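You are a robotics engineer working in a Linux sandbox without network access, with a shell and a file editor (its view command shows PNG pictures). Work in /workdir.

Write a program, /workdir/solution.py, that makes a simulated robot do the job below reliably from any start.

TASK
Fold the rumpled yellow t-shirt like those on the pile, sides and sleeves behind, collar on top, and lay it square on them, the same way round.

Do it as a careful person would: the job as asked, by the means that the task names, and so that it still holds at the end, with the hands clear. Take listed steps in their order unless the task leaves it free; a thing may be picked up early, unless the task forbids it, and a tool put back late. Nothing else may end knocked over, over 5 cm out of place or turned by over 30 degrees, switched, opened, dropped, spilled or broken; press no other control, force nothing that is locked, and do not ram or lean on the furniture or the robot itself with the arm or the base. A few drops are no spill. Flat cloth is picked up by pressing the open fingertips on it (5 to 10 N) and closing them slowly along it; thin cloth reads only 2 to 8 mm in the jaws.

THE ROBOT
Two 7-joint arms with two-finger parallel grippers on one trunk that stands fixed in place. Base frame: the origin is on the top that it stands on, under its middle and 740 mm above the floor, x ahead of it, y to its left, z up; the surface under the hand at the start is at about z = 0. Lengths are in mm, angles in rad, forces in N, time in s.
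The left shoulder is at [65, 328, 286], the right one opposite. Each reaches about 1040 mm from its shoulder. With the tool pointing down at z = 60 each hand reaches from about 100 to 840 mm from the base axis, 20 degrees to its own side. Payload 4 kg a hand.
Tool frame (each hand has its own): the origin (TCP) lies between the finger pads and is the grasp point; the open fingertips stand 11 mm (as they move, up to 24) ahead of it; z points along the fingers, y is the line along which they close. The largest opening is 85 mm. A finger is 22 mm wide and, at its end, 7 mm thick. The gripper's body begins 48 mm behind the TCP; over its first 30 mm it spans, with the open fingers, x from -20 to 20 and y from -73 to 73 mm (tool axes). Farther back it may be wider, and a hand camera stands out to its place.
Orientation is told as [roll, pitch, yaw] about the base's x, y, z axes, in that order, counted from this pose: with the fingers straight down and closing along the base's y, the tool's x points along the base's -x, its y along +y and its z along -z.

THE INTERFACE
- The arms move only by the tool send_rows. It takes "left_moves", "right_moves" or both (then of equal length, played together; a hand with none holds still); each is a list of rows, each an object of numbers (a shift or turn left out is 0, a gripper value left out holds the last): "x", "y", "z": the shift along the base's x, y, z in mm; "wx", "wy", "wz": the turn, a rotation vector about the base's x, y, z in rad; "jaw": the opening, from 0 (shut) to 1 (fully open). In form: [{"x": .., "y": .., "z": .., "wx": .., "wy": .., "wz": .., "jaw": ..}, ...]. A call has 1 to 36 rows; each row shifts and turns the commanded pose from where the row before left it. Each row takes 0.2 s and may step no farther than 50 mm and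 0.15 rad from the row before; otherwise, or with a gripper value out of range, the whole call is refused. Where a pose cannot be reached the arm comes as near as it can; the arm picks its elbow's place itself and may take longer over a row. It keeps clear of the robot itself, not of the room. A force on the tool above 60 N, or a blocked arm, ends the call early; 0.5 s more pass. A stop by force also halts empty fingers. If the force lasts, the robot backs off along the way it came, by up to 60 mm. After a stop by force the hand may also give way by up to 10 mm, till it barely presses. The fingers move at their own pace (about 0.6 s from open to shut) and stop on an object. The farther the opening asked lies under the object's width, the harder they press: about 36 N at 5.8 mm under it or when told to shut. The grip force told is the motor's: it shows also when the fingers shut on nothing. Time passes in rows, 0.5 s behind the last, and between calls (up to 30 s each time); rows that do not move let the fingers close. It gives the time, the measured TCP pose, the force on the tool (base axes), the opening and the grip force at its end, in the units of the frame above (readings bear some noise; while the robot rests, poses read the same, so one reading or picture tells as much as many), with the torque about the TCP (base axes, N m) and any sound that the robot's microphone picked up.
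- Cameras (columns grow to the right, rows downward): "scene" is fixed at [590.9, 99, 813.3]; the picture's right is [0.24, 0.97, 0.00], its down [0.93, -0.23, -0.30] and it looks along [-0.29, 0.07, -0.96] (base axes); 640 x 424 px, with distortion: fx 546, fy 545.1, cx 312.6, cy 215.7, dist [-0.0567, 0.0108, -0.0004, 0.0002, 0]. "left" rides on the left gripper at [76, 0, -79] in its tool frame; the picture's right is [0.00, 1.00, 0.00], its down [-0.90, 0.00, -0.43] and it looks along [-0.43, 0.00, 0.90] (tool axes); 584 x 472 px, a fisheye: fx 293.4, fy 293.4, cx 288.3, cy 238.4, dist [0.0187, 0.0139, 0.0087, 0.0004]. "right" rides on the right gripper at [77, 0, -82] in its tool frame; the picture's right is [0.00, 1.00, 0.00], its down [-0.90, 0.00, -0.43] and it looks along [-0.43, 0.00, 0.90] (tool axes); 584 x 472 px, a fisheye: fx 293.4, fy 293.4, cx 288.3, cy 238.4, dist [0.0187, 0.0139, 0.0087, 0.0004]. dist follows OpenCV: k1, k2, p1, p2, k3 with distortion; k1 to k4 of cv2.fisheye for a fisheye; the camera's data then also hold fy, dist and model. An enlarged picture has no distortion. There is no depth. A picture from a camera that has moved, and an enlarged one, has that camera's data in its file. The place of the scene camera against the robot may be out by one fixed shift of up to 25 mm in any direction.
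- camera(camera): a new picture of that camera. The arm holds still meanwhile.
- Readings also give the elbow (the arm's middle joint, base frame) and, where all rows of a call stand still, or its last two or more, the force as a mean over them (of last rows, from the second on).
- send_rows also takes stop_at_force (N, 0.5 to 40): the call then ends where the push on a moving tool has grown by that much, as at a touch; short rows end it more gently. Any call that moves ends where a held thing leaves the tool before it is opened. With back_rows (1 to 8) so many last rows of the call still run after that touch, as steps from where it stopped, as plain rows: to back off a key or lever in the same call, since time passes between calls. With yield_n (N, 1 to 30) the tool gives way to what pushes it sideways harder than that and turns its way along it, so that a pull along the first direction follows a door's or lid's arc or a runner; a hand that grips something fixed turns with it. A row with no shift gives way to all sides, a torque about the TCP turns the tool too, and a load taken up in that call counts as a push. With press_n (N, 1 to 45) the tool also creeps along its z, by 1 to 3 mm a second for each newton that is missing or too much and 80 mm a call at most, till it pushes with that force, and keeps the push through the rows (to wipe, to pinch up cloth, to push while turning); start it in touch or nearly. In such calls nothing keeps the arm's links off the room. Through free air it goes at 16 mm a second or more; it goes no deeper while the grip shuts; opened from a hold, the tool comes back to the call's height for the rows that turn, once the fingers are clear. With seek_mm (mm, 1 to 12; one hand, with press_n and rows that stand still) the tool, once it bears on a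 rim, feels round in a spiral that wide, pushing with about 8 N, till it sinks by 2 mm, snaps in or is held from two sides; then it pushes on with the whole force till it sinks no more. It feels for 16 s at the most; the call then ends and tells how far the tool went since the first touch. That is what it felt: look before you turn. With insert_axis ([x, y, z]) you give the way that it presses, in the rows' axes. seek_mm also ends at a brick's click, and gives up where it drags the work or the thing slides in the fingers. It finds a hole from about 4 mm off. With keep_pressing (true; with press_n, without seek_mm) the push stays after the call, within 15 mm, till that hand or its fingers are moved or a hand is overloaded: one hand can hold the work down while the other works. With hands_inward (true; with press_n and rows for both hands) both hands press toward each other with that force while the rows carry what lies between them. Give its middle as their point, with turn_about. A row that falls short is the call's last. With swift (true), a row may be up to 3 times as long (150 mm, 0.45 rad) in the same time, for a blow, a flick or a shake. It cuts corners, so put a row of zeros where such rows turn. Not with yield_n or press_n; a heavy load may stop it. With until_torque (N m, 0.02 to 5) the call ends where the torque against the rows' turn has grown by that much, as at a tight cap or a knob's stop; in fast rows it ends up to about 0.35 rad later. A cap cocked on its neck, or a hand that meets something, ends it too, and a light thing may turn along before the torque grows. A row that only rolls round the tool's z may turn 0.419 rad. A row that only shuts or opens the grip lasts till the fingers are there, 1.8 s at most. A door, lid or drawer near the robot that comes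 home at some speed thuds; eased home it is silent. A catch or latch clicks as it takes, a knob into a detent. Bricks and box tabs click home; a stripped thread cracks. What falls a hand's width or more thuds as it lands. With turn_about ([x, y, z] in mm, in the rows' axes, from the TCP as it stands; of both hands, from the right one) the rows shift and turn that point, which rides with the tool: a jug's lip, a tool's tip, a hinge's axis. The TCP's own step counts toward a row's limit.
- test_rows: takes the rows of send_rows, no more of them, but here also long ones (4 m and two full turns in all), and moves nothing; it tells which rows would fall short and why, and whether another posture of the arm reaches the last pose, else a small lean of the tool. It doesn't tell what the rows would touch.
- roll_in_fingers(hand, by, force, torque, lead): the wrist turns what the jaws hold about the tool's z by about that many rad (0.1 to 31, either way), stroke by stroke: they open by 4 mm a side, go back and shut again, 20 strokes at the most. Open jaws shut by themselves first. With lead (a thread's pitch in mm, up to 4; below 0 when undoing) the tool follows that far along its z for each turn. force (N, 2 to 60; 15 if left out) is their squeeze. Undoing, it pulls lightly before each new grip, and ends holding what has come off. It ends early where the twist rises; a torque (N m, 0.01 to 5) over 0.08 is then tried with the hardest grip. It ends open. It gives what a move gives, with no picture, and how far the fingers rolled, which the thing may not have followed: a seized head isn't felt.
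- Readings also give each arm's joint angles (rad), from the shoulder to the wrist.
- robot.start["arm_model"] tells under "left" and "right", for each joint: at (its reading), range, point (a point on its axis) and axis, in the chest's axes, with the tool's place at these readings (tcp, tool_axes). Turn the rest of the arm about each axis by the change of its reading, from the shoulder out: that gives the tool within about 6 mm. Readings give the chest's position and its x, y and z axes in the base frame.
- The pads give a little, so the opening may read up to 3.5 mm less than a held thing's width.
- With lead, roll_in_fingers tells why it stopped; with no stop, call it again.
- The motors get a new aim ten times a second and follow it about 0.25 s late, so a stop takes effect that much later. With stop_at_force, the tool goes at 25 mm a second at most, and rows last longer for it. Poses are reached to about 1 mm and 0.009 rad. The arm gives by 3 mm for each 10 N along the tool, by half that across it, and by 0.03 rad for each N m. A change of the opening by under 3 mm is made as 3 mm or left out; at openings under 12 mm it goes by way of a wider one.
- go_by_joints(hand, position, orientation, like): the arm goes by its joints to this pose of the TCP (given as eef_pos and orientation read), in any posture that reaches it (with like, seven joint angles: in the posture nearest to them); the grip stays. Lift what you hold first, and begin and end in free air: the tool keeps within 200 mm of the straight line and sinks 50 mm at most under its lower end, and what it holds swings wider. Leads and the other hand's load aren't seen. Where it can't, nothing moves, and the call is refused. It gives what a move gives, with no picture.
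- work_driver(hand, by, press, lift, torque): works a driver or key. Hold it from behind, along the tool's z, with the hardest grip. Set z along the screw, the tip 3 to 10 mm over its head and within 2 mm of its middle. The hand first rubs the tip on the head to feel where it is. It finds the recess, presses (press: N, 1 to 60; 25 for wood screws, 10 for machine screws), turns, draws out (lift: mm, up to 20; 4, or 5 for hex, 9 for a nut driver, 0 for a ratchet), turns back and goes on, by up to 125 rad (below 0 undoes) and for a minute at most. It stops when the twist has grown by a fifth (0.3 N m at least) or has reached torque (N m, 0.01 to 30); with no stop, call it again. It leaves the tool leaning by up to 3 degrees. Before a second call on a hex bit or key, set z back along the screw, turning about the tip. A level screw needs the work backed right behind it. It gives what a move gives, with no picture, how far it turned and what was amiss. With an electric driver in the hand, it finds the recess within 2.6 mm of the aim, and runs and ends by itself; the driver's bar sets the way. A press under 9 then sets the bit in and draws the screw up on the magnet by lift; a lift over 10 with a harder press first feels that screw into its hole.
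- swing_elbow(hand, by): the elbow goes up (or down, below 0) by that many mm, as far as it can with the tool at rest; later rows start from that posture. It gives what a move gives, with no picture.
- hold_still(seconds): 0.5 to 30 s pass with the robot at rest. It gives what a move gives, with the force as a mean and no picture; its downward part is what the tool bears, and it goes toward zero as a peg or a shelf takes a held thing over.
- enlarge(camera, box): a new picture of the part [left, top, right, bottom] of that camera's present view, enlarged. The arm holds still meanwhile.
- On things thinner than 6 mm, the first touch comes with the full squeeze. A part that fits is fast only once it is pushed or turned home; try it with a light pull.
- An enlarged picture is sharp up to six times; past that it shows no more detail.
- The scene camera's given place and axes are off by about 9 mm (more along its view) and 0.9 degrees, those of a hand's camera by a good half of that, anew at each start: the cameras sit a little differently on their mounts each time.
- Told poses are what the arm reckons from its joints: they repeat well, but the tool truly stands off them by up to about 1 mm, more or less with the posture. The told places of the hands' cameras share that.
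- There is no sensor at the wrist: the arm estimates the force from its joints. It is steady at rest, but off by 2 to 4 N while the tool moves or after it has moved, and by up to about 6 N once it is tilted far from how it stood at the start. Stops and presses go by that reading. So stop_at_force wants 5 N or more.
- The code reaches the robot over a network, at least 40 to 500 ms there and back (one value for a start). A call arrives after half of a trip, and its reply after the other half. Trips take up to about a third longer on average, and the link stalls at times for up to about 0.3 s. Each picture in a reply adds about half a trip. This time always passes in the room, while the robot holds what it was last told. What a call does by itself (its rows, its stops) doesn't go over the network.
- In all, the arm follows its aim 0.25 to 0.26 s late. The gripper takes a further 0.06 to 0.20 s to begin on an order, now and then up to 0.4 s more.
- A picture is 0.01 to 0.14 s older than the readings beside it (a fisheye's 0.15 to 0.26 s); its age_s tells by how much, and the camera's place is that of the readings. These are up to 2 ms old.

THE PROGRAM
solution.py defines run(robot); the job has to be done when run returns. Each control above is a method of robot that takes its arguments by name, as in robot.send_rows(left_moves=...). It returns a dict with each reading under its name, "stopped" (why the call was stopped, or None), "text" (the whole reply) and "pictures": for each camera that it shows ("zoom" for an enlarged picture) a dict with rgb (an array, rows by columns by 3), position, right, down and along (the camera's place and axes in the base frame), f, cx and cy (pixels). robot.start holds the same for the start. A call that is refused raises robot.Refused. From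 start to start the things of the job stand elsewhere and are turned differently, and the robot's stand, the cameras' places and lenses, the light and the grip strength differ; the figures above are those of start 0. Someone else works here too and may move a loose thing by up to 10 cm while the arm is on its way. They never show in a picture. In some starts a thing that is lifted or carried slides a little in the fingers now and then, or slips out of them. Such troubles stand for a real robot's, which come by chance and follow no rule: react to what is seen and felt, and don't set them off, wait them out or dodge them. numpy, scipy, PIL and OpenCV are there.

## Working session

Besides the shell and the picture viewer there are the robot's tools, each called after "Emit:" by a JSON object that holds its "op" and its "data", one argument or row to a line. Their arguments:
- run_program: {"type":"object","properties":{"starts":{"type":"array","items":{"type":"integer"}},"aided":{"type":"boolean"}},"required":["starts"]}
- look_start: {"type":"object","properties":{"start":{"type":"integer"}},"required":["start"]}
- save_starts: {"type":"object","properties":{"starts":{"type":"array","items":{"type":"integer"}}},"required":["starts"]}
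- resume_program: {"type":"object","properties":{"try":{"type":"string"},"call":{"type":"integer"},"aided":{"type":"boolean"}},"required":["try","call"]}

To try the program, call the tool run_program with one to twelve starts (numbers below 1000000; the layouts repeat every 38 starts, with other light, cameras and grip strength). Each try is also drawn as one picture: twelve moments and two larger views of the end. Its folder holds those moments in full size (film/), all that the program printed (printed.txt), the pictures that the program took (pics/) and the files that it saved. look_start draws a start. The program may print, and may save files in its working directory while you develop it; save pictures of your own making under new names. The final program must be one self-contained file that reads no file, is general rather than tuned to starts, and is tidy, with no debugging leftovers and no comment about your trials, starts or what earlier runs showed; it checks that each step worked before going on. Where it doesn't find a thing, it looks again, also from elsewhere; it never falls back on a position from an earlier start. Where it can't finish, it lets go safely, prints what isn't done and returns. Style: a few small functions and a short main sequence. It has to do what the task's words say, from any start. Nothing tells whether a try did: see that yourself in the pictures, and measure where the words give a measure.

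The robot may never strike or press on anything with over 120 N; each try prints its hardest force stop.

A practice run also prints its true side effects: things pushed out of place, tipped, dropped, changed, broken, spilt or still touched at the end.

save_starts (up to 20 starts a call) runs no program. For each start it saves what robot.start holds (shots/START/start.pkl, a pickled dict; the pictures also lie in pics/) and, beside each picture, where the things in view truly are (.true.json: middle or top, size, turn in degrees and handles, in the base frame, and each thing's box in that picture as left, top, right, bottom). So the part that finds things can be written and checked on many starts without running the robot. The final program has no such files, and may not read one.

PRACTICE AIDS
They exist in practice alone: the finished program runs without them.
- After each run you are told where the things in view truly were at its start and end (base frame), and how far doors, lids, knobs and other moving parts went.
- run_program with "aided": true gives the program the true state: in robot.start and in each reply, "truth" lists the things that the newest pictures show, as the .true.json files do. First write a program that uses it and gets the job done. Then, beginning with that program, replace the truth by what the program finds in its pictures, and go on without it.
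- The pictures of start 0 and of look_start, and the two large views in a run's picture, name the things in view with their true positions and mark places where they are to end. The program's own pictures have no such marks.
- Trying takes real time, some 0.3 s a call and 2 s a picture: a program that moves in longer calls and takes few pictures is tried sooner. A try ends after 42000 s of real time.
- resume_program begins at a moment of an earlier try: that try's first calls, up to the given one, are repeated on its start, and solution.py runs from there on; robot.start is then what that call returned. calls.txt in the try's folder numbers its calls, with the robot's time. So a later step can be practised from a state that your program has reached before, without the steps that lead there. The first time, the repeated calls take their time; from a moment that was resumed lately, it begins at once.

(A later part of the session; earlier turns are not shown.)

```bash
cd /workdir; cat dev/p5_steps.py
```

```text
# ---------------------------------------------------------------- handling cloth

def pinch(bench, paths, outs, jaw=0.55, steady=False, thickness=1.0):
    """Press the open fingers on the cloth's edge and close them. When steady, the inner finger stays put."""
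    arms = bench.arms

    def opened(share, lift=0):
        aims = {}
        for (hand, path), out in zip(paths.items(), outs):
            closing = left_of(toward(path[0, 3]))
            slide = steady * 42 * jaw * share * closing * np.sign(closing @ out)
            aims[hand] = path[0] + [*slide, lift + bench.floor(path[0, :2]), 0, 0, 0, jaw * share]
        return aims
    arms.straighten()
    if not (arms.travel(opened(1, 100)) and arms.move(opened(1))):
        raise Missed('the hands did not get to the cloth')
    arms.move(*map(opened, [1] * 5 + list(np.linspace(1, 0, 12 if steady else 5)[1:])), press_n=7)
    if arms.now['stopped'] or not all(arms.holds(hand, thickness) for hand in paths):
        raise Missed('a pinch missed the cloth')


def check_hold(arms, hands):
    if not all(map(arms.holds, hands)):
        raise Trouble('the cloth slipped from the fingers')


def follow(arms, paths, step=46):
    """Take the held cloth along the paths, leaving out a station that an arm can't get to."""
    stations = [dict(zip(paths, aims)) for aims in zip(*paths.values())][1:]
    while stations and not arms.move(*stations, step=step) and not arms.now['stopped']:
        gaps = [sum(length(aim[:3] - arms.at(h)[:3]) for h, aim in station.items()) for station in stations]
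        stations = stations[np.argmin(gaps) + 1:]
    check_hold(arms, paths)
    if arms.now['stopped']:
        raise Trouble(arms.now['stopped'])


def let_go(arms, hands, stroke=None):
    """Open the fingers a little, draw them out backward or by a stroke that smooths the cloth, and lift them."""
    back = {h: 40 * arms.turn(h).apply([0, 0, 1]) if stroke is None else stroke for h in hands if arms.jaw[h] < 1}
    if back:
        arms.move(*({h: arms.at(h, share * back[h], jaw=0.33) for h in back} for share in (0, 1)))
        arms.move({h: arms.at(h, [0, 15 * arms.arm[h].side, 90]) for h in back})


def put_down(bench):
    """Let go after trouble. Cloth that hangs from a hand is first laid on the table, away from its edges."""
    arms = bench.arms
    for hand, other in (HANDS, HANDS[::-1]):
        if arms.holds(hand) and (arms.at(hand)[2] > 140 or bench.room(arms.at(hand)[:2]) < 0):
            let_go(arms, [other])
            start, end = (ahead(bench.site, share * bench.long)[:2] for share in (0.15, 0.5))
            arms.travel({hand: pose(start, 440, np.pi)})
            arms.move({hand: pose(end, 60, np.pi)})
    let_go(arms, HANDS)


def shift_cloth(bench, track, stroke=None, steady=False):
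    """Pinch at the start of a track, follow it and let go."""
    paths = easiest(bench.arms, track)
    log('track', __import__('inspect').stack()[1].function, float(awkward(bench.arms, track)), *[f'{h}: {np.round(p[0], 2).tolist()} -> {np.round(p[-1], 2).tolist()}' for h, p in paths.items()])  #D
    pinch(bench, paths, toward(track[0, :, 3] - np.pi / 2), steady=steady)
    follow(bench.arms, paths)
    let_go(bench.arms, paths, stroke)


def frame_between(grips):
    """The frame midway between two grips, with the second on its left."""
    return np.r_[grips.mean(0), heading(grips[1] - grips[0]) - np.pi / 2]


# ---------------------------------------------------------------- spreading the shirt out

LIFTS = 12


def far_corners(bench, shirt, third=False):
    """Grips at the two corners of the outline that lie farthest apart, and their outward directions.
    With third, the corner farthest off the line between them takes the place of the one nearer to it."""
    rim = shirt.outline
    found = corners(rim)
    found = found[(bench.room(rim[found]) > 0) & (abs(bench.pile.distance(rim[found])) > 30)]
    if len(found) < 2:
        raise Trouble('the shirt shows no corners')
    gaps = length(rim[found, None] - rim[None, found])
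    pair = found[list(np.unravel_index(np.argmax(gaps), gaps.shape))]
    if third:
        other = found[np.argmax(abs((rim[found] - rim[pair[0]]) @ left_of(rim[pair[1]] - rim[pair[0]])))]
        pair[np.argmin(length(rim[pair] - rim[other]))] = other
    outs = bends(rim)[1][pair]
    return rim[pair] - BITE * outs, outs


def sleeves(bench, shirt):
    """Grips at both sleeves and their outward directions; at far corners where a sleeve can't be got at."""
    rim = shirt.rim
    free = bench.clear(shirt.outline) & (rim[:, 0] > 110)
    tips = [np.argmax(np.where(free, side * rim[:, 1] + 0.2 * rim[:, 0], -np.inf)) for side in SIDES]
    if np.ptp(rim[tips, 1]) < 1.7 * bench.half:
        return far_corners(bench, shirt)
    outs = unit(OUTWARD + bends(rim)[1][tips])
    return shirt.point(rim[tips] - BITE * outs), turned(outs, shirt.place[2])


def hold_up(arms, span, **options):
    """Hold the shirt up in front of the robot; tells whether the hands got that far apart."""
    reached = arms.move({h: pose([450, arm.side * span / 2], 376, np.pi) for h, arm in arms.arm.items()}, **options)
    check_hold(arms, HANDS)
    return reached


def lift_taut(bench, grips, outs):
    """Lift the shirt by two grips and draw it taut between them; tells which hand took the first grip."""
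    arms = bench.arms
    wide = grips.mean(0) + unit(grips - grips.mean(0)) * max(length(grips[1] - grips[0]) / 2, 130)
    paths = easiest(arms, pose([grips, grips, wide], [[PINCH_HEIGHT], [106], [106]], heading(outs) + np.pi / 2))
    log('tips', grips, outs, *paths)  #D
    pinch(bench, paths, outs, steady=True)
    follow(arms, {h: path[:2] for h, path in paths.items()})
    arms.move({h: path[2] for h, path in paths.items()}, stop_at_force=10)
    check_hold(arms, HANDS)
    if arms.span() < 200:
        raise Trouble('the hands hold too little of the shirt between them')
    hold_up(arms, arms.span())
    if hold_up(arms, max(arms.span(), 340), stop_at_force=6):
        hold_up(arms, 500, step=2.3, stop_at_force=6)
    if (h := CFG.pop('slip', None)): arms.move({h: arms.at(h, jaw=0.5)}); check_hold(arms, HANDS)  #D
    hold_up(arms, arms.span() - 22)
    return next(iter(paths))


def open_out(bench, shirt, grips, outs, again=False, turn_over=None):
    """Lift the shirt by two grips and lay it down, toward or away from the robot, so that the hem lies free.
    When it is done again, the held ends too are kept on the table, where the hands can get at them."""
    arms, first = bench.arms, lift_taut(bench, grips, outs)

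    def laying(way, place):
        track = bench.open_track(np.array([450, 0, np.pi * (1 - way)]), arms.span(), place)
        paths, cost = ways(arms, track)[way]
        return paths, cost + bench.regrip_cost(place) + again * excess(50 - bench.room(track[..., -1, :, :2]), 12).sum(-1)
    choices = range(1 + again) if turn_over is None else [int((first == 'right') != turn_over)]
    plans = [(way, bench.best_place(bench.hem_room, lambda place: laying(way, place)[1])) for way in choices]
    way, place = min(plans, key=lambda plan: laying(*plan)[1] + bench.hem_room(plan[1]))
    log('way', way, turn_over, float(arms.span()))  #D
    follow(arms, laying(way, place)[0])
    let_go(arms, HANDS)
    shirt.see(ahead(place, 0.35 * bench.long)[:2])


def take_off(bench, shirt):
    """Lift the shirt off the pile by its shoulders, so that it falls open, and lay it on the table."""
    pile = bench.pile
    start = np.r_[pile.middle + pile.up * 0.3 * pile.long, heading(pile.up)]
    run = 0.5 * bench.long

    def tracks(place):
        lay = shirt_lay(0.92 * bench.long, run, 0, 40)
        return [carrying(OUTWARD * 68, ONWARD, ahead(start, 0, turn), ahead(place, run), lay) for turn in (0, np.pi)]
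    place = bench.best_place(bench.hem_room, lambda place: np.minimum(*(awkward(bench.arms, t) for t in tracks(place))))
    best = min(tracks(place), key=lambda track: awkward(bench.arms, track))
    log('takeoff', float(awkward(bench.arms, best)), float(awkward(bench.arms, best[1:])))  #D
    if awkward(bench.arms, best[1:]) > TOO_AWKWARD:
        raise OutOfReach('it lies there too far off to be taken back')
    shift_cloth(bench, best)
    shirt.see(place[:2])


def lay_out(bench, shirt):
    """Take the hem's corners and lay the shirt at the site; tells whether the hands can do that from here."""
    bench.check_pile(shirt)
    arms, rim = bench.arms, shirt.rim
    tips = rim[[np.argmax(np.where(rim[:, 0] < 100, side * rim[:, 1] - rim[:, 0], -np.inf)) for side in SIDES]]
    grips = shirt.point(tips - NIP * unit(OUTWARD - ONWARD))
    track = bench.hem_track(frame_between(grips), bench.site, length(grips[1] - grips[0]) + 4)
    log('hemcost', float(awkward(arms, track)))  #D
    if awkward(arms, track) > awkward(arms, bench.hem_track(bench.site, bench.site)) + 25:
        return False
    shift_cloth(bench, track)
    shirt.see(ahead(bench.site, 0.45 * bench.long)[:2])
    return True


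def shoulders(bench, shirt):
    """How far from the hem the shoulders lie; it is reckoned where they hang over the table's edge."""
    if bench.room(shirt.point([[shirt.ends(y)[1], y] for y in (-55, 55)])).max() < 12:
        return 1.03 * bench.long
    return shirt.rim[:, 0].max()


def square_hem(bench, shirt, give):
    """Whether an end of the shirt lies square and, to within that share, as wide as the hem should be."""
    fill = shirt.find_hem(2 * bench.half, bench.room)
    return fill > 0.88 and abs(np.ptp(shirt.edges(90)) / (2 * bench.half) - 1) < give


def flatten(bench, shirt):
    """Lay the shirt out by its hem, if that lies free; tells whether it then lies flat at the site."""
    for _ in range(2):
        if not (square_hem(bench, shirt, 0.12) and lay_out(bench, shirt)):
            break
        if square_hem(bench, shirt, 0.06) and shoulders(bench, shirt) > 0.95 * bench.long:
            return True
    return False


def spread(bench, shirt):
    """Get the shirt to lie flat and face down at the site, changing the grips where the same ones don't help."""
    for attempt in range(LIFTS):
        try:
            if attempt == CFG.get('scramble'): open_out(bench, shirt, *far_corners(bench, shirt, True)); continue  #D
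            if bench.pile.distance(shirt.middle) < -30:
                take_off(bench, shirt)
            elif flatten(bench, shirt):
                if not shirt.shows_print():
                    return
                open_out(bench, shirt, *sleeves(bench, shirt), turn_over=True)
            elif shirt.find_hem(2 * bench.half, bench.room) > 0.86 and attempt % 4 < 3:
                open_out(bench, shirt, *sleeves(bench, shirt), again=True, turn_over=False)
            else:
                open_out(bench, shirt, *far_corners(bench, shirt, attempt > 0 and attempt % 2 == 0), again=attempt > 0)
        except Trouble as why:
            log('TROUBLE', why)  #D
            put_down(bench)
            shirt.see()
    raise Trouble('the shirt does not come to lie flat')


# ---------------------------------------------------------------- folding and stacking

BODY = np.arange(40.0, 221, 20)


def edge_grip(bench, shirt, side, line, upper, slope):
    """A grip on the upper or lower half, in the shirt's frame, where it lies beyond a line; and its outward direction."""
    along, beyond = shirt.rim[:, 0], side * shirt.rim[:, 1] - line
    free = bench.clear(shirt.outline) & (beyond > 11) & (along > 28)
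    free &= along > 0.5 * bench.long if upper else along < 0.45 * bench.long
    if not free.any():
        return None
    best = np.argmax(np.where(free, beyond + slope * along * (beyond[free].max() > BITE), -np.inf))
    out = unit([0, side] + upper * bends(shirt.rim)[1][best])
    return shirt.rim[best] - min(BITE - 3, beyond[best] + 6) * out, out


def fold(bench, shirt, grips, ends, outs, land, stroke, pull=0.0):
    """Fold the cloth from grips over to ends, both in the shirt's frame, and stroke on over it by a length and a rise.
    With a pull, a higher arch first draws the shirt back by that much."""
    track = folding(grips, ends, outs, land)
    if pull:
        track[0, :, 0] += pull
        track[2, :, 0] -= 15
        track[2, :, 2] = length(ends - grips) / 2
        track, shirt.place = np.delete(track, 1, 0), ahead(shirt.place, -pull)
    onward = turned(unit((ends - grips).sum(0)), shirt.place[2])
    shift_cloth(bench, placed(track, shirt.place), steady=True, stroke=np.r_[stroke[0] * onward, stroke[1]])


def fold_side(bench, shirt, side, levels=BODY):
    """Fold one side with its sleeve on to the back, and tuck in what still sticks out."""
    line, other = bench.pile.width / 2 + 2, int(side < 0)
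    before = np.array([shirt.edges(level)[other] for level in levels])
    for _ in range(3):
        edge = np.clip(np.median([side * shirt.edges(level)[1 - other] for level in levels]), line, line + 8)
        found = [g for upper in (False, True) if (g := edge_grip(bench, shirt, side, edge, upper, 0.5 * upper - 0.2))]
        if not found:
            return
        grips, outs = np.array(found).swapaxes(0, 1)
        crease = line - np.interp(grips[:, 0] / bench.long, [0.1, 0.7], [3, 0])
        ends = np.column_stack([grips[:, 0], side * np.minimum(2 * crease - side * grips[:, 1], side * grips[:, 1] - 25)])
        land = np.where((grips[:, 0] < 0.45 * bench.long) & (levels is BODY), 10, 20)
        log('side', side, grips, ends)  #D
        try:
            fold(bench, shirt, grips, ends, outs, land, (36, 16))
        except Trouble as why:
            log('TROUBLE', why)  #D
            let_go(bench.arms, HANDS)
        shirt.see()
        shirt.align(levels, [shirt.edges(level)[other] for level in levels] - before)
        log('edges', [shirt.edges(v).round().tolist() for v in (15, 60, 120, 200, 270, 330, 380)], shirt.ends(0), shirt.rim[:, 1].min(), shirt.rim[:, 1].max())  #D


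def centre(bench, shirt):
    """Set the frame's x on the flat shirt's middle line, through the body and, where it shows, the neck."""
    shirt.align(BODY, [shirt.edges(level).mean() for level in BODY])
    rim = shirt.rim
    if shoulders(bench, shirt) == rim[:, 0].max():
        neck = rim[[np.argmax(np.where(abs(rim[:, 1] - 55 * side) < 40, rim[:, 0], 0)) for side in SIDES]].mean(0)
        log('neck', neck)  #D
        shirt.align([*BODY, *[neck[0]] * 5], [*0 * BODY, *[neck[1]] * 5])


def fold_sides(bench, shirt):
    """Fold both sides in, so that the shirt is as wide as the pile."""
    centre(bench, shirt)
    log('flat', shirt.place * [1, 1, 57.3], shirt.edges(120), shirt.ends(0), shirt.rim[:, 0].max())  #D
    for side in SIDES:
        fold_side(bench, shirt, side)
    too_wide = np.ptp([shirt.edges(level) for level in BODY], axis=1) - bench.pile.width
    if too_wide.max() > 35 or too_wide[-1] < -25:
        raise Trouble('the sides did not fold to the width of the pile')


def fold_half(bench, shirt):
    """Fold the hem up to the shoulders, so that the shirt is as long as the pile; what hangs off the table is pulled up."""
    levels = np.linspace(40, min(shirt.ends(0)[1] - 50, 340), 12)
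    shirt.align(levels, np.clip([shirt.edges(level) for level in levels], -110, 110).mean(1))
    across = SIDES * (bench.pile.width / 2 - INSET)
    grips = np.array([[shirt.ends(y)[0] + BITE, y] for y in across])
    top = shoulders(bench, shirt)
    crease = top - bench.pile.long
    pull = 0
    while pull < 200 and bench.room(shirt.point([[top - 12 - pull, y] for y in across])).min() <= 0:
        pull += 10
    ends = np.column_stack([[2 * crease - BITE - 28] * 2, across])
    log('half', shirt.place * [1, 1, 57.3], grips, ends, float(pull))  #D
    fold(bench, shirt, grips, ends, -ONWARD, 26, (50, 10), pull)
    shirt.see(shirt.point([crease + bench.pile.long / 2, 0]), 10)
    shirt.place = ahead(shirt.place, shirt.ends(0)[0])


def tidy(bench, shirt):
    """Tuck in what sticks out at the packet's sides; a packet of even width may only have shifted."""
    edges = np.array([shirt.edges(level) for level in 0.75 * BODY])
    log('packet', shirt.place * [1, 1, 57.3], shirt.rim.min(0), shirt.rim.max(0), edges.T.round())  #D
    if np.ptp(edges, axis=1).max() < bench.pile.width + 22:
        shirt.align(0.75 * BODY, edges.mean(1))
    log('packet', shirt.place * [1, 1, 57.3], shirt.rim.min(0), shirt.rim.max(0), [shirt.ends(v).round().tolist() for v in (-70, 0, 70)])  #D
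    for side in SIDES:
        fold_side(bench, shirt, side, BODY / 2)
    if np.any(abs(np.ptp(shirt.rim, axis=0) - [bench.pile.long, bench.pile.width + 10]) > 35):
        raise Trouble('the shirt did not fold to the size of the pile')


def packet_paths(bench, track):
    """The hands' paths for the packet's track. They allow for cloth landing off to where the fingers lean,
    keep to the packet's nearer side for a far pile, and lean from the start so as not to twist the cloth."""
    up, across = bench.pile.up, toward(track[:, 0, 3])
    aside = np.mean([path[-1, 4:6] @ across[-1] for path in easiest(bench.arms, track).values()])
    far = np.interp(abs(aside), [0.85, 1.2], [0, 1])
    track[..., :2] -= 16 * far * np.sign(aside) * across[:, None]
    track[4:, :, :2] -= 11 * aside * across[-1] + 6 * far * up
    paths = easiest(bench.arms, track)
    for path in paths.values():
        early = 0.6 * np.clip(path[-1, 4:6] @ across[-1], -0.8, 0.8)
        path[:4, 4:6] += early * across[:4]
        path[0, 2] += 8 * abs(early)
        path[-2:, :2] += 16 * (1 - far) * (0.5 - path[-1, 4:6] @ up) * up
    log('track stack', float(aside), *[f'{h}: {np.round(p[0], 2).tolist()} -> {np.round(p[-1], 2).tolist()}' for h, p in paths.items()])  #D
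    return paths


def lay_packet(bench, paths):
    """Lay the held packet down. A hand that can't get to the end lets go on the way, and the other one finishes."""
    arms, stroke = bench.arms, np.r_[-45 * bench.pile.up, 8]
    for hand, other in (HANDS, HANDS[::-1]):
        if len(paths) == 2 and not arms.arm[hand].gets_to(paths[hand])[-1]:
            fine = {h: np.vstack([path[:-3], np.linspace(path[-3], path[-2], 11), path[-1]]) for h, path in paths.items()}
            last = np.flatnonzero(arms.arm[hand].gets_to(fine[hand]))[-1]
            follow(arms, {h: path[:last + 1] for h, path in fine.items()}, step=30)
            let_go(arms, [hand])
            paths = {other: fine[other][last:]}
            stroke[:2] += 25 * unit(fine[other][-1, :2] - fine[hand][-1, :2])
    follow(arms, paths, step=30)
    let_go(arms, paths, stroke)


def stack(bench, shirt):
    """Take the packet by its fold and lay it face up on the pile."""
    bench.check_pile(shirt)
    on_pile = bench.pile.distance(shirt.middle) < 0
    across = np.arange(-60, 61, 15)
    slope, crease = np.polyfit(across, [shirt.ends(y)[0] for y in across], 1)
    long = bench.pile.long if on_pile else shirt.rim[:, 0].max() - crease
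    right, left = np.median([shirt.edges(crease + share * long) for share in (0.15, 0.3, 0.45, 0.6, 0.75)], 0)
    start = np.r_[shirt.point([crease, (right + left) / 2]), shirt.place[2] - np.arctan(slope) / 2]
    paths = packet_paths(bench, bench.packet_track(start, (long, left - right), on_pile))
    log('carry', float(slope), long, left - right)  #D
    if not all(bench.arms.arm[hand].gets_to(path)[-1 if on_pile else -4] for hand, path in paths.items()):
        raise OutOfReach('it is folded, but the pile is too far off')
    pinch(bench, paths, ONWARD, jaw=0.5, thickness=3)
    lay_packet(bench, paths)


def sticking_out(bench, shirt):
    """How far a loose part juts from the sides of the stacked shirt."""
    rim = shirt.local(outline(shirt_patch(shirt.pics, bench.pile.top + 8, bench.arms.table)))
    reaches = [side * rim[(side * rim[:, 1] > 50) & (abs(rim[:, 0]) < 90), 1] for side in SIDES]
    return max(reach.max() - np.percentile(reach, 60) if len(reach) else np.inf for reach in reaches)


def inspect(bench, shirt):
    """Check that the stacked shirt is neat; tells by how much its worst edge is off the pile's."""
    pile = bench.pile
    shirt.see(pile.middle, pile.top + np.array([4, 26]))
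    shirt.place = np.r_[pile.middle, heading(pile.up)]
    sides = np.median([shirt.edges(level) for level in range(-70, 61, 10)], 0)
    ends = np.array([np.median([shirt.ends(y)[0] for y in (-60, 0, 60)]), shirt.rim[:, 0].max()])
    fill = area(shirt.mask) / np.prod(cv2.minAreaRect(shirt.rim.astype('f4'))[1])
    log('end', sides, ends, 'loose', float(sticking_out(bench, shirt)), 'fill', float(fill)); truth('end', bench.arms.seen)  #D
    end_pictures(bench.arms, pile)  #D
    around = bench.arms.table & (abs(pile.distance(GRID) - 100) < 65)
    if area(pile_patch(shirt.pics, pile.top / 2, around)) > 2000:
        raise Trouble('the pile has been moved from under the shirt')
    if abs(np.ptp(sides) - pile.width) > 28 or sticking_out(bench, shirt) > 18 or fill < 0.83:
        raise Trouble('the shirt on the pile is not neat')
    return max(*abs(sides - SIDES * pile.width / 2), *abs(ends - SIDES * pile.long / 2))


# ---------------------------------------------------------------- the job

ROUNDS = 3


def persist(step, bench, shirt):
    """Do a step; after a pinch that missed, look again and repeat it."""
    for _ in range(2):
        with suppress(Missed):
            return step(bench, shirt)
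        log('MISSED')  #D
        let_go(bench.arms, HANDS)
        shirt.see(z=4 + bench.floor(shirt.middle))
    step(bench, shirt)


def fold_and_stack(bench, shirt):
    """The whole job, from however the shirt lies."""
    shirt.see()
    spread(bench, shirt)
    fold_sides(bench, shirt)
    persist(fold_half, bench, shirt)
    tidy(bench, shirt)
    for _ in range(3):
        persist(stack, bench, shirt)
        if inspect(bench, shirt) < 24:
            return
    raise Trouble('the shirt does not lie square on the pile')


def survey(arms):
    """Find the shirt, the pile and the table's edges."""
    arms.camera_error = dict.fromkeys(HANDS, np.zeros(6))
    shirt = Shirt(arms)
    turned_pics = [pic for hand in HANDS for pic in look_turned(arms, hand, shirt.middle)]
    pics = [pic for spot in SURVEY for pic in look(arms, spot)]
    arms.camera_error = camera_errors(turned_pics + pics)
    pics = [corrected(pic, arms.camera_error[pic['hand']]) for pic in pics]
    room = table_room(pics, arms.posts)
    arms.table = room > 0
    seen = pile_patch(pics, 30, arms.table)
    bench = Bench(arms, room, Pile(arms, GRID[seen].mean(0) if seen.any() else SURVEY[0]))
    show_bench(bench, pics)  #D
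    return bench, shirt


def run(robot):
    configure(robot)  #D
    if 'resume' in CFG: return resumed(robot)  #D
    arms = Arms(robot)
    arms.unwind()
    bench = None
    for _ in range(ROUNDS):
        try:
            if not bench:
                bench, shirt = survey(arms)
            fold_and_stack(bench, shirt)
            arms.travel({})
            return
        except (Trouble, robot.Refused) as why:
            log('TROUBLE', why)  #D
            trouble = why
            if bench:
                put_down(bench)
        except OutOfReach as why:
            trouble = why
            break
        except Exception:  #D
            return log('CRASH', __import__('traceback').format_exc())  #D
    arms.travel({})
    print(f'Not done: the shirt does not lie neatly folded on the pile ({trouble}).')
```

```bash
cd /workdir; cat dev/p2_motion.py; cat dev/p4_plan.py
```

```text
# ---------------------------------------------------------------- the arms

TIP = 24                # from the TCP to the shut fingertips
CAMERA = [-76, 0, 103]  # from the fingertips to the hand's camera
LEAST_SPAN = 262        # from shoulder to wrist, with the elbow fully bent
MOST_ROLL = 2.8         # of the last joint, to either side


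class Trouble(Exception):
    """A step went wrong; the shirt has to be looked at afresh."""


class Missed(Trouble):
    """A pinch got no cloth, so the shirt lies much as it did."""


class OutOfReach(Exception):
    """The job can't be finished, however often it is begun again."""


def pose(xy, z, yaw=0.0, lean=(0.0, 0.0), jaw=0.0):
    """An aim for a hand's fingertips, or an array of them. lean is the fingers' level direction, as long as their tilt."""
    xy, lean = np.asarray(xy, float), np.asarray(lean, float)
    return np.stack(np.broadcast_arrays(xy[..., 0], xy[..., 1], z, yaw, lean[..., 0], lean[..., 1], jaw), -1)


def turn_of(aim):
    tilt = np.stack([aim[..., 5], -aim[..., 4], 0 * aim[..., 3]], -1)
    return Rotation.from_rotvec(tilt) * Rotation.from_rotvec(aim[..., 3:4] * [0, 0, 1])


def raised(level, angle):
    """The direction that rises by an angle from a level one."""
    return np.concatenate([unit(level) * np.cos(angle)[..., None], np.sin(angle)[..., None]], -1)


def pointing(aim):
    return raised(aim[..., 4:6], length(aim[..., 4:6]) - np.pi / 2)


def between(a, b, shares):
    return a[..., None, :] + (b - a)[..., None, :] * np.array(shares)[:, None]


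class Arm:
    """The build of one arm: what it reaches and where its links then are, with the elbow up."""

    def __init__(self, start, hand):
        model = start['arm_model'][hand]
        joints = np.array(model['point'])
        self.shoulder = np.r_[joints[0, :2], joints[1, 2]] + start['chest position']
        self.foot, self.side = self.shoulder[:2], np.sign(self.shoulder[1])
        self.upper, self.fore, self.hand = length(np.diff([*joints[1::2], model['tcp']], axis=0)) + [0, 0, TIP]

    def elbow_and_wrist(self, aims):
        wrist = aims[..., :3] - self.hand * pointing(aims)
        out = wrist - self.shoulder
        span = length(out)
        kink = np.arccos(np.clip((span ** 2 + self.upper ** 2 - self.fore ** 2) / (2 * span * self.upper), -1, 1))
        return self.shoulder + self.upper * raised(out[..., :2], np.arcsin(out[..., 2] / span) + kink), wrist

    def shortfall(self, aims):
        """By about how many mm each aim lies beyond what shoulder, elbow and wrist allow."""
        elbow, wrist = self.elbow_and_wrist(aims)
        span = length(wrist - self.shoulder)
        bend = np.arccos(np.clip(np.sum(unit(wrist - elbow) * pointing(aims), -1), -1, 1))
        return np.maximum.reduce([span - (self.upper + self.fore - 17), LEAST_SPAN - span, 300 * (bend - 1.8)])

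    def within_reach(self, aims):
        """The aims, each leant from or toward the shoulder as little as reaching it takes."""
        flat = aims.reshape(-1, 7).copy()
        cramped = length(self.elbow_and_wrist(flat)[1] - self.shoulder) < LEAST_SPAN
        step = pose([0, 0], 0, lean=unit(flat[:, :2] - self.foot) * np.where(cramped, -0.015, 0.025)[:, None])
        short = self.shortfall(flat)
        leaning = np.flatnonzero(short > 0)
        while len(leaning):
            less = self.shortfall(flat[leaning] + step[leaning])
            gain = less < short[leaning] - 0.3
            leaning, less = leaning[gain], less[gain]
            flat[leaning] += step[leaning]
            short[leaning] = less
            leaning = leaning[less > 0]
        return flat.reshape(aims.shape)

    def gets_to(self, aims):
        """Whether the hand can be brought to each aim, with its camera clear of the table."""
        aims = self.within_reach(aims)
        return (self.shortfall(aims) < 8) & (aims[:, 2] + turn_of(aims).apply(CAMERA)[:, 2] > 30)

    def yaw_range(self, aims):
        """The middle of the yaws that the wrist allows, and their reach to either side; a bent elbow adds to it."""
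        out = self.elbow_and_wrist(aims)[1] - self.shoulder
        swing = np.interp(length(out), [560, 690, 720], [0.75, 0.4, 0.33])
        return heading(out) + np.pi - self.side * swing / 2, MOST_ROLL + swing / 2

    def spine(self, aims):
        """Points along the arm, from the fingers back."""
        elbow, wrist = self.elbow_and_wrist(aims)
        return np.concatenate([between(aims[..., :3], wrist, [0.2, 0.5, 0.75, 1]),
                               between(wrist, elbow, [0.25, 0.5, 0.75, 1]),
                               between(elbow, self.shoulder, [0.25, 0.5, 0.75])], -2)


class Arms:
    """Both arms: their readings, moves through lists of aims, and their cameras."""

    def __init__(self, robot):
        self.robot, self.now = robot, robot.start
        self.arm = {h: Arm(robot.start, h) for h in HANDS}
        self.posts = np.array([robot.start['chest position'][:2], *(a.foot for a in self.arm.values())])
        self.jaw = dict.fromkeys(HANDS, 1.0)
        self.camera_error = {h: np.zeros(6) for h in HANDS}
        self.pile, self.table = None, np.zeros(SHAPE, bool)

    def turn(self, hand):
        return Rotation.from_euler('xyz', self.now[hand + '_orientation'])

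    def at(self, hand, shift=(0, 0, 0), jaw=None):
        """The hand's present pose as an aim, with the given changes."""
        fingers = self.turn(hand).apply([0, 0, -1])
        place = self.now[hand + '_eef_pos'] + TIP * fingers + shift
        aim = pose(place[:2], place[2], 0, unit(fingers[:2]) * np.arccos(min(-fingers[2], 1)),
                   self.jaw[hand] if jaw is None else jaw)
        forearm = self.arm[hand].elbow_and_wrist(aim)[1] - shift - self.now[hand + '_elbow']
        about = heading(forearm) + np.pi - self.arm[hand].side * self.now[hand + '_joint angles'][6]
        aim[3] = about + wrap((turn_of(aim).inv() * self.turn(hand)).as_rotvec()[2] - about)
        return aim

    def span(self):
        return length(self.at('left')[:2] - self.at('right')[:2])

    def holds(self, hand, thickness=1.0):
        return self.jaw[hand] == 0 and self.now[hand + '_gripper_width'] > thickness

    def rows(self, legs, step):
        """Rows that take the hands through the legs, each a dict with an aim for every hand that moves."""
        last = {h: self.at(h) for h in legs[0]}
        sent, rows = dict(last), {h: [] for h in last}
        for leg in legs:
            fine = np.array([[sent[h], *self.arm[h].within_reach(np.linspace(last[h], leg[h], 41)[1:])] for h in leg])
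            change = np.diff(fine, axis=1)
            effort = np.maximum(length(change[..., :3]) / step, (abs(change[..., 3]) + length(change[..., 4:6])) / 0.145)
            done = np.r_[0, np.cumsum(effort.max(0) + 1e-6)]
            marks = np.linspace(0, done[-1], int(done[-1]) + 2)
            for h, path in zip(leg, fine):
                path = np.column_stack([np.interp(marks, done, column) for column in path.T])
                steps = np.hstack([np.diff(path[:, :3] - TIP * pointing(path), axis=0),
                                   (turn_of(path[1:]) * turn_of(path[:-1]).inv()).as_rotvec()])
                rows[h] += [dict(zip(('x', 'y', 'z', 'wx', 'wy', 'wz', 'jaw'), map(float, [*s, leg[h][6]]))) for s in steps]
                sent[h], last[h] = path[-1], leg[h]
        return rows

    def move(self, *legs, step=46, **options):
        """Go through the legs; tells whether the hands got to the end."""
        rows = self.rows(legs, step)
        for h, aim in legs[-1].items():
            self.jaw[h] = aim[6]
        for first in range(0, len(rows[next(iter(rows))]), 36):
            self.now = self.robot.send_rows(**{h + '_moves': r[first:first + 36] for h, r in rows.items()}, **options)
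            self.note(len(rows[next(iter(rows))][first:first + 36]))  #D
            if self.now['stopped'] or 'out of reach' in self.now['text']:
                return False
        return True

    def note(self, n=0):  #D
        import inspect; r = self.now  #D
        extra = [l[:230] for l in r['text'].split('\n') if not l.startswith(('left_', 'right_', 'chest', 'time', 'left joints', 'right joints'))]  #D
        log(f"  {inspect.stack()[2].function}[{n}] t={r['time']} r={_time.time() - _T0:.0f}", *[f"{h[0]}:{np.round(r[h + '_eef_pos']).astype(int).tolist()} F{np.round(r[h + '_wrist_force']).astype(int).tolist()} w{r[h + '_gripper_width']} q{r[h + '_joint angles'][2]:.1f},{r[h + '_joint angles'][6]:.1f}" for h in HANDS], *extra)  #D

    def rest_aim(self, hand):
        return pose(self.arm[hand].foot * [1, 1.15] + [330, 0], 376, np.pi, jaw=1)

    def drawn_back(self, hand, aim):
        """An aim part of the way toward rest, with the wrist wound no farther."""
        back = aim + np.array([0.4, 0.4, 0.4, 0, 0.4, 0.4, 0]) * (self.rest_aim(hand) - aim)
        before, after = self.arm[hand].yaw_range(np.array([aim, back]))[0]
        roll = max(abs(aim[3] - before), 2)
        back[3] = np.clip(back[3], after - roll, after + roll)
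        return back

    def travel(self, aims):
        """Take the hands to their aims, or to rest; they draw apart on the way, to turn clear of each other."""
        aims = {h: aims.get(h, self.rest_aim(h)) for h in HANDS}
        legs = [{h: self.drawn_back(h, aim) for h, aim in end.items()} for end in ({h: self.at(h) for h in HANDS}, aims)]
        return self.move(*legs, aims, aims, aims) or self.move(aims, aims, aims)

    def unwind(self):
        """Bring both arms into a posture with the elbow up and the last joint free to turn either way."""
        for hand in HANDS:
            with suppress(self.robot.Refused):
                self.now = self.robot.go_by_joints(hand=hand, position=(self.rest_aim(hand)[:3] + [0, 0, TIP]).tolist(),
                                                   orientation=[0, 0, np.pi], like=[0, 0.3, 0, 1.4, 0, 1.4, 0])

    def straighten(self):
        """Unwind the arms where an elbow has drifted to the side."""
        if max(abs(self.now[h + '_joint angles'][2]) for h in HANDS) > 0.5:
            self.travel({})
            self.unwind()

    def picture(self, hand):
        """A labelled picture from the hand's camera, with the robot's own links blanked out."""
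        reply = self.robot.camera(camera=hand)
        self.seen = reply  #D
        pic = corrected(reply['pictures'][hand], self.camera_error[hand])
        pic.update(hand=hand, labels=label(pic))
        links = [[[*self.posts[0], 0], [*self.posts[0], 600]]]
        for h, arm in self.arm.items():
            joints = [[*arm.foot, 0], arm.shoulder, self.now[h + '_elbow'], arm.elbow_and_wrist(self.at(h))[1]]
            links += zip(joints, joints[1:] + [self.at(h)[:3]] * (h != hand))
        points = np.vstack([np.linspace(a, b, 12) for a, b in links])
        for u, v, far in zip(*project(pic, points), length(points - pic['position'])):
            if u != -99:
                cv2.circle(pic['labels'], (int(u), int(v)), int(pic['f'] * 62 / far), UNSEEN, -1)
        return pic


# ---------------------------------------------------------------- choosing how to move

PINCH_HEIGHT = 5
TOO_AWKWARD = 50


def best_yaws(arm, path, other):
    """The yaws along a path and their cost, with the hand the way round that suits its wrist and the other hand."""
    free, most = arm.yaw_range(path)
    off = path[..., 3] - free
    middle = (off.max(-1, keepdims=True) + off.min(-1, keepdims=True)) / 2
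    rolls = np.array([off - middle + wrap(middle + flip) for flip in (0, np.pi)])
    over = rolls - np.clip(rolls, -most, most)
    twist = np.where(abs(over[..., :1]) > abs(over[..., -1:]), over[..., :1], over[..., -1:])
    yaws = free + np.clip(rolls - twist, -most, most)
    cost = excess(abs(twist[..., 0]), 0.5) + excess(abs(over).max(-1), 0.6) + excess(abs(rolls).max(-1) - 1.4, 2)
    if other is not None:
        gap = (other - path)[..., :2]
        camera = yaws + np.pi - heading(gap)
        cost += excess(100 * np.cos(camera) + 50 * abs(np.sin(camera)) - length(gap) / 2, 8).max(-1)
    return np.where((cost[0] < cost[1])[..., None], *yaws), cost.min(0)


def fitted(arms, wishes):
    """The hands' paths as the arms can follow them, and how awkward that is; under about 3 is easy."""
    paths = {h: arms.arm[h].within_reach(wish) for h, wish in wishes.items()}
    spines = {h: arms.arm[h].spine(path) for h, path in paths.items()}
    cost = 0
    for hand, path in paths.items():
        path[..., 3], yaw_cost = best_yaws(arms.arm[hand], path, next((p for h, p in paths.items() if h != hand), None))
        forced = length(path[..., 4:6] - wishes[hand][..., 4:6])
        cost += yaw_cost + excess(forced[..., 0], 0.25) + excess(forced[..., -1], 0.6) + excess(forced.max(-1), 1.0)
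        cost += excess(arms.arm[hand].shortfall(path).max(-1), 4) + excess(70 - path[..., 0].min(-1), 20)
        to_posts = length(spines[hand][..., None, :2] - arms.posts)
        cost += excess(125 - to_posts[..., 0].min((-1, -2)), 15) + excess(140 - to_posts[..., :3, 1:].min((-1, -2, -3)), 15)
        if arms.pile:
            way = between(path[..., :-1, :3], path[..., 1:, :3], [0, 0.5, 1])
            in_pile = np.minimum(50 - arms.pile.distance(way[..., :2]), arms.pile.top + 3 - way[..., 2])
            cost += excess(in_pile.max((-1, -2)), 4)
    if len(paths) == 2:
        gaps = length(spines['left'][..., :, None, :] - spines['right'][..., None, :, :]).min(-1)
        apart = length(paths['left'][..., :2] - paths['right'][..., :2])[..., None]
        for wanted, scale in ((175, 14), (260, 90)):
            cost += excess((np.clip(apart - 5, 125, wanted) - gaps).max((-1, -2)), scale)
    return paths, cost


def ways(arms, track):
    """Both ways to share a track's grips out among the hands. A track holds aims by station and by grip."""
    return [fitted(arms, {h: track[..., i, :] for i, h in enumerate(hands[:track.shape[-2]])})
            for hands in (HANDS, HANDS[::-1])]


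def awkward(arms, track):
    return np.minimum(*(cost for _, cost in ways(arms, track)))


def easiest(arms, track):
    return min(ways(arms, track), key=lambda way: way[1])[0]


def placed(track, place):
    """A track given in a frame of its own, in the base frame. A place is x, y and a heading, or an array of them."""
    place = place[..., None, None, :]
    return pose(turned(track[..., :2], place[..., 2]) + place[..., :2], track[..., 2], track[..., 3] + place[..., 2],
                turned(track[..., 4:6], place[..., 2]))


def ahead(place, distance, turn=0.0):
    """The place that lies that far along a place's x, turned by an angle."""
    return np.concatenate([place[..., :2] + toward(place[..., 2]) * distance, place[..., 2:] + turn], -1)


def folding(grips, ends, outs, land, stations=7):
    """A track that takes each grip, pinched along its outward direction, over in an arch to its end."""
    way = ends - grips
    t = np.linspace(0, 1, stations)[:, None]
    z = PINCH_HEIGHT + (land - PINCH_HEIGHT) * t + 0.375 * length(way) * np.sin(np.pi * t)
    return pose(grips + way * (1 - np.cos(np.pi * t[..., None])) / 2, z, heading(outs) + np.pi / 2,
                -0.4 * t[..., None] * unit(way))


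def carrying(grips, outs, start, end, lay):
    """A track that lifts cloth by grips fixed in a frame, takes the frame from start to end and lays the cloth down
    behind it. lay tells for the last stations how far short of the end they are, their height and their backward lean."""
    start, end = np.broadcast_arrays(start, end)
    end = np.concatenate([end[..., :2], start[..., 2:] + wrap(end[..., 2:] - start[..., 2:])], -1)
    back, z, lean = np.transpose(lay)
    z, lean = np.r_[PINCH_HEIGHT, [z[0] + 15] * 3, z], np.r_[np.array([0, 0, 1 / 3, 2 / 3]) * lean[0], lean]
    places = np.stack([ahead(end, -distance) for distance in back], -2)
    places = np.concatenate([between(start, places[..., 0, :], [0, 0, 1 / 3, 2 / 3]), places], -2)
    held = pose(grips, z[:, None], heading(outs) + np.pi / 2, lean[:, None, None] * [-1, 0])
    return placed(held[:, None], places)[..., 0, :, :]


def shirt_lay(hang, run, lean, spare=0):
    """The stations that lay down cloth of a hanging length, or longer by spare, while the hands go on by run."""
    return [[run + 30 + spare, hang + 6 + spare, 0], [run - 10, hang - 39, 0.2 * lean],
            [run / 2, hang - run / 2 - 9, 0.6 * lean], [30, hang - run + 21, lean], [0, 8, lean]]


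def packet_lay(hang, floor, lean=0.6):
    """The stations that set the hanging packet's collar on a floor and lower the rest in a bow."""
    return [[hang + 24, floor + hang + 30, lean], [hang + 2, floor + hang - 2, lean],
            [0.6 * hang, floor + 0.6 * hang + 28, lean], [28, floor + 48, lean], [0, floor + 24, lean]]


# ---------------------------------------------------------------- where to work

SIDES = np.array([-1.0, 1.0])
OUTWARD, ONWARD = np.outer(SIDES, [0, 1]), np.array([[1.0, 0], [1, 0]])
BITE = 36   # how far inside an edge a deep pinch is made
NIP = 14    # the same for a shallow one
TAB = 42    # how much of the folded shirt, the packet, a pinch takes up
INSET = 34  # from the packet's sides to the grips


class Bench:
    """The table, the pile, and the site at which the shirt is best spread out and folded."""

    def __init__(self, arms, room, pile):
        self.arms, self.room_map, self.pile = arms, room, pile
        arms.pile = pile
        self.half, self.long = 0.85 * pile.width, 1.92 * pile.long
        self.site = self.best_place(self.flat_room, self.folding_cost)

    def check_pile(self, shirt):
        """Look at the pile again, unless the shirt hides it; if it has been moved, choose a new site."""
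        before = self.pile
        if before.distance(GRID[shirt.mask]).min() > 0:
            self.pile = self.arms.pile = Pile(self.arms, before.middle)
        if length(self.pile.middle - before.middle) > 20:
            self.site = self.best_place(self.flat_room, self.folding_cost)

    def room(self, points):
        cells = np.clip(((points - ORIGIN) / CELL).astype(int), 0, np.array(SHAPE) - 1)
        return self.room_map[cells[..., 0], cells[..., 1]]

    def clear(self, points):
        """Whether cloth at these points can be pinched, away from the table's edge and the pile."""
        return (self.room(points) > 15) & (self.pile.distance(points) > 38)

    def floor(self, points):
        """The height of what cloth lies on at these points."""
        return np.where(self.pile.distance(points) < 25, self.pile.top + 6, 0)

    def crowding(self, place, shape, edge_give, pile_give):
        """How badly a shape, given by its left half in shirt sizes, lies over the table's edge or on other things."""
        half = np.array(shape) * [self.long, self.half]
        points = turned(np.vstack([half, half * [1, -1]]), place[..., 2:]) + place[..., None, :2]
        things = np.vstack([self.arms.posts, self.pile.middle])
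        box = np.array([half[:, 0].max() / 2, self.half])
        gaps = np.minimum((abs(turned(things - place[..., None, :2], -place[..., 2:]) - box * [1, 0]) - box).max(-1),
                          length(points[..., None, :] - things).min(-2))
        return (excess(25 - self.room(points), np.tile(edge_give, 2)).sum(-1)
                + excess(60 - self.pile.distance(points), np.tile(pile_give, 2)).max(-1) + excess(80 - gaps.min(-1), 15))

    def flat_room(self, place):
        shape = [[0, 0], [0, 1], [0.2, 1], [0.4, 1], [0.6, 1], [0.68, 1.25], [0.76, 1.4], [0.88, 1], [1, 0.35]]
        return self.crowding(place, shape, [30, 15, 40, 40, 25, 9, 70, 70, 110], [8, 8, 12, 15, 15, 25, 25, 15, 15])

    def hem_room(self, place):
        shape = [[0, 0], [0, 1.2], [0.2, 1.1], [0.35, 1], [0.45, 1.4], [0.6, 1.4], [0.6, 0.6], [0.6, 0]]
        return self.crowding(place, shape, [30, 12, 40, 50, 110, 130, 50, 14], [15] * 8)

    def best_place(self, room, cost):
        """Search for the place of the hem and the collar's direction with the least crowding and cost."""
        chance = np.random.default_rng(0)
        places = chance.uniform([80, -500, -np.pi], [850, 500, np.pi], (30000, 3))
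        to_shoulders = [length(places[:, :2] - arm.foot) for arm in self.arms.arm.values()]
        places = places[np.argsort(room(places) + excess(np.max(to_shoulders, 0) - 720, 50), kind='stable')[:1000]]
        for spread in (50, 25, 12, 6):
            places = places[np.argsort(room(places) + cost(places))[:12]]
            places = np.vstack([places, chance.normal(np.repeat(places, 20, 0), [spread, spread, spread / 250])])
        total = room(places) + cost(places)
        log('place', places[np.argmin(total)] * [1, 1, 57.3], 'room', float(room(places)[np.argmin(total)]), 'total', float(total.min()))  #D
        return places[np.argmin(total)]

    def open_track(self, start, width, place):
        """The track that lays the shirt, held by its sleeves in the frame start, with its hem at a place."""
        run = self.long / 2
        lay = shirt_lay(0.7 * self.long, run, 0, 65)
        return carrying(OUTWARD * width / 2, OUTWARD, start, ahead(place, run), lay)[..., 1:, :, :]

    def hem_track(self, start, place, width=None):
        """The track that takes the hem's corners, with the frame start between them, and lays the shirt at a place."""
        grips = OUTWARD * (self.half - 0.7 * NIP if width is None else width / 2)
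        return carrying(grips, OUTWARD + ONWARD, ahead(start, 0, np.pi), ahead(place, NIP, np.pi),
                        shirt_lay(self.long - 6, self.long - 6, 0.2))

    def packet_track(self, fold, size, face_up=False):
        """The track that takes the packet by its fold, at that frame, and lays it face up on the pile."""
        long, width = size
        grips = OUTWARD * (width / 2 - INSET)
        end = ahead(np.r_[self.pile.middle, heading(-self.pile.up)], long / 2 - TAB + 22)
        return carrying(grips, -ONWARD, ahead(fold, NIP, np.pi * face_up), end, packet_lay(long - TAB, self.pile.top))

    def folding_cost(self, place):
        """How awkward all steps from laying the shirt out to stacking it are at a place."""
        line = self.pile.width / 2
        steps = [self.hem_track(place, place)[..., :3:-1, :, :]]
        for side in SIDES:
            grips = np.array([[30, self.half - BITE], [0.66 * self.long, 1.05 * self.half]]) * [1, side]
            ends = grips * [1, -1] + [0, 2 * line * side]
            steps.append(placed(folding(grips, ends, left_of(ONWARD), 10, 4), place))
        grips = OUTWARD * (line - INSET) + [BITE, 0]
        steps.append(placed(folding(grips, grips + [0.76 * self.long, 0], ONWARD, 18, 4), place))
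        steps.append(self.packet_track(ahead(place, self.long - self.pile.long), (self.pile.long, 2 * line)))
        return sum(awkward(self.arms, step) for step in steps)

    def regrip_cost(self, place):
        """How awkward it is to take the shirt on to the site from a place, if its hem lands a little to either side."""
        places = [ahead(ahead(ahead(place, -20, np.pi / 2), side), 0, -np.pi / 2) for side in (-30, 30)]
        return sum(awkward(self.arms, self.hem_track(start, self.site)[..., :5, :, :]) for start in places) / 2
```

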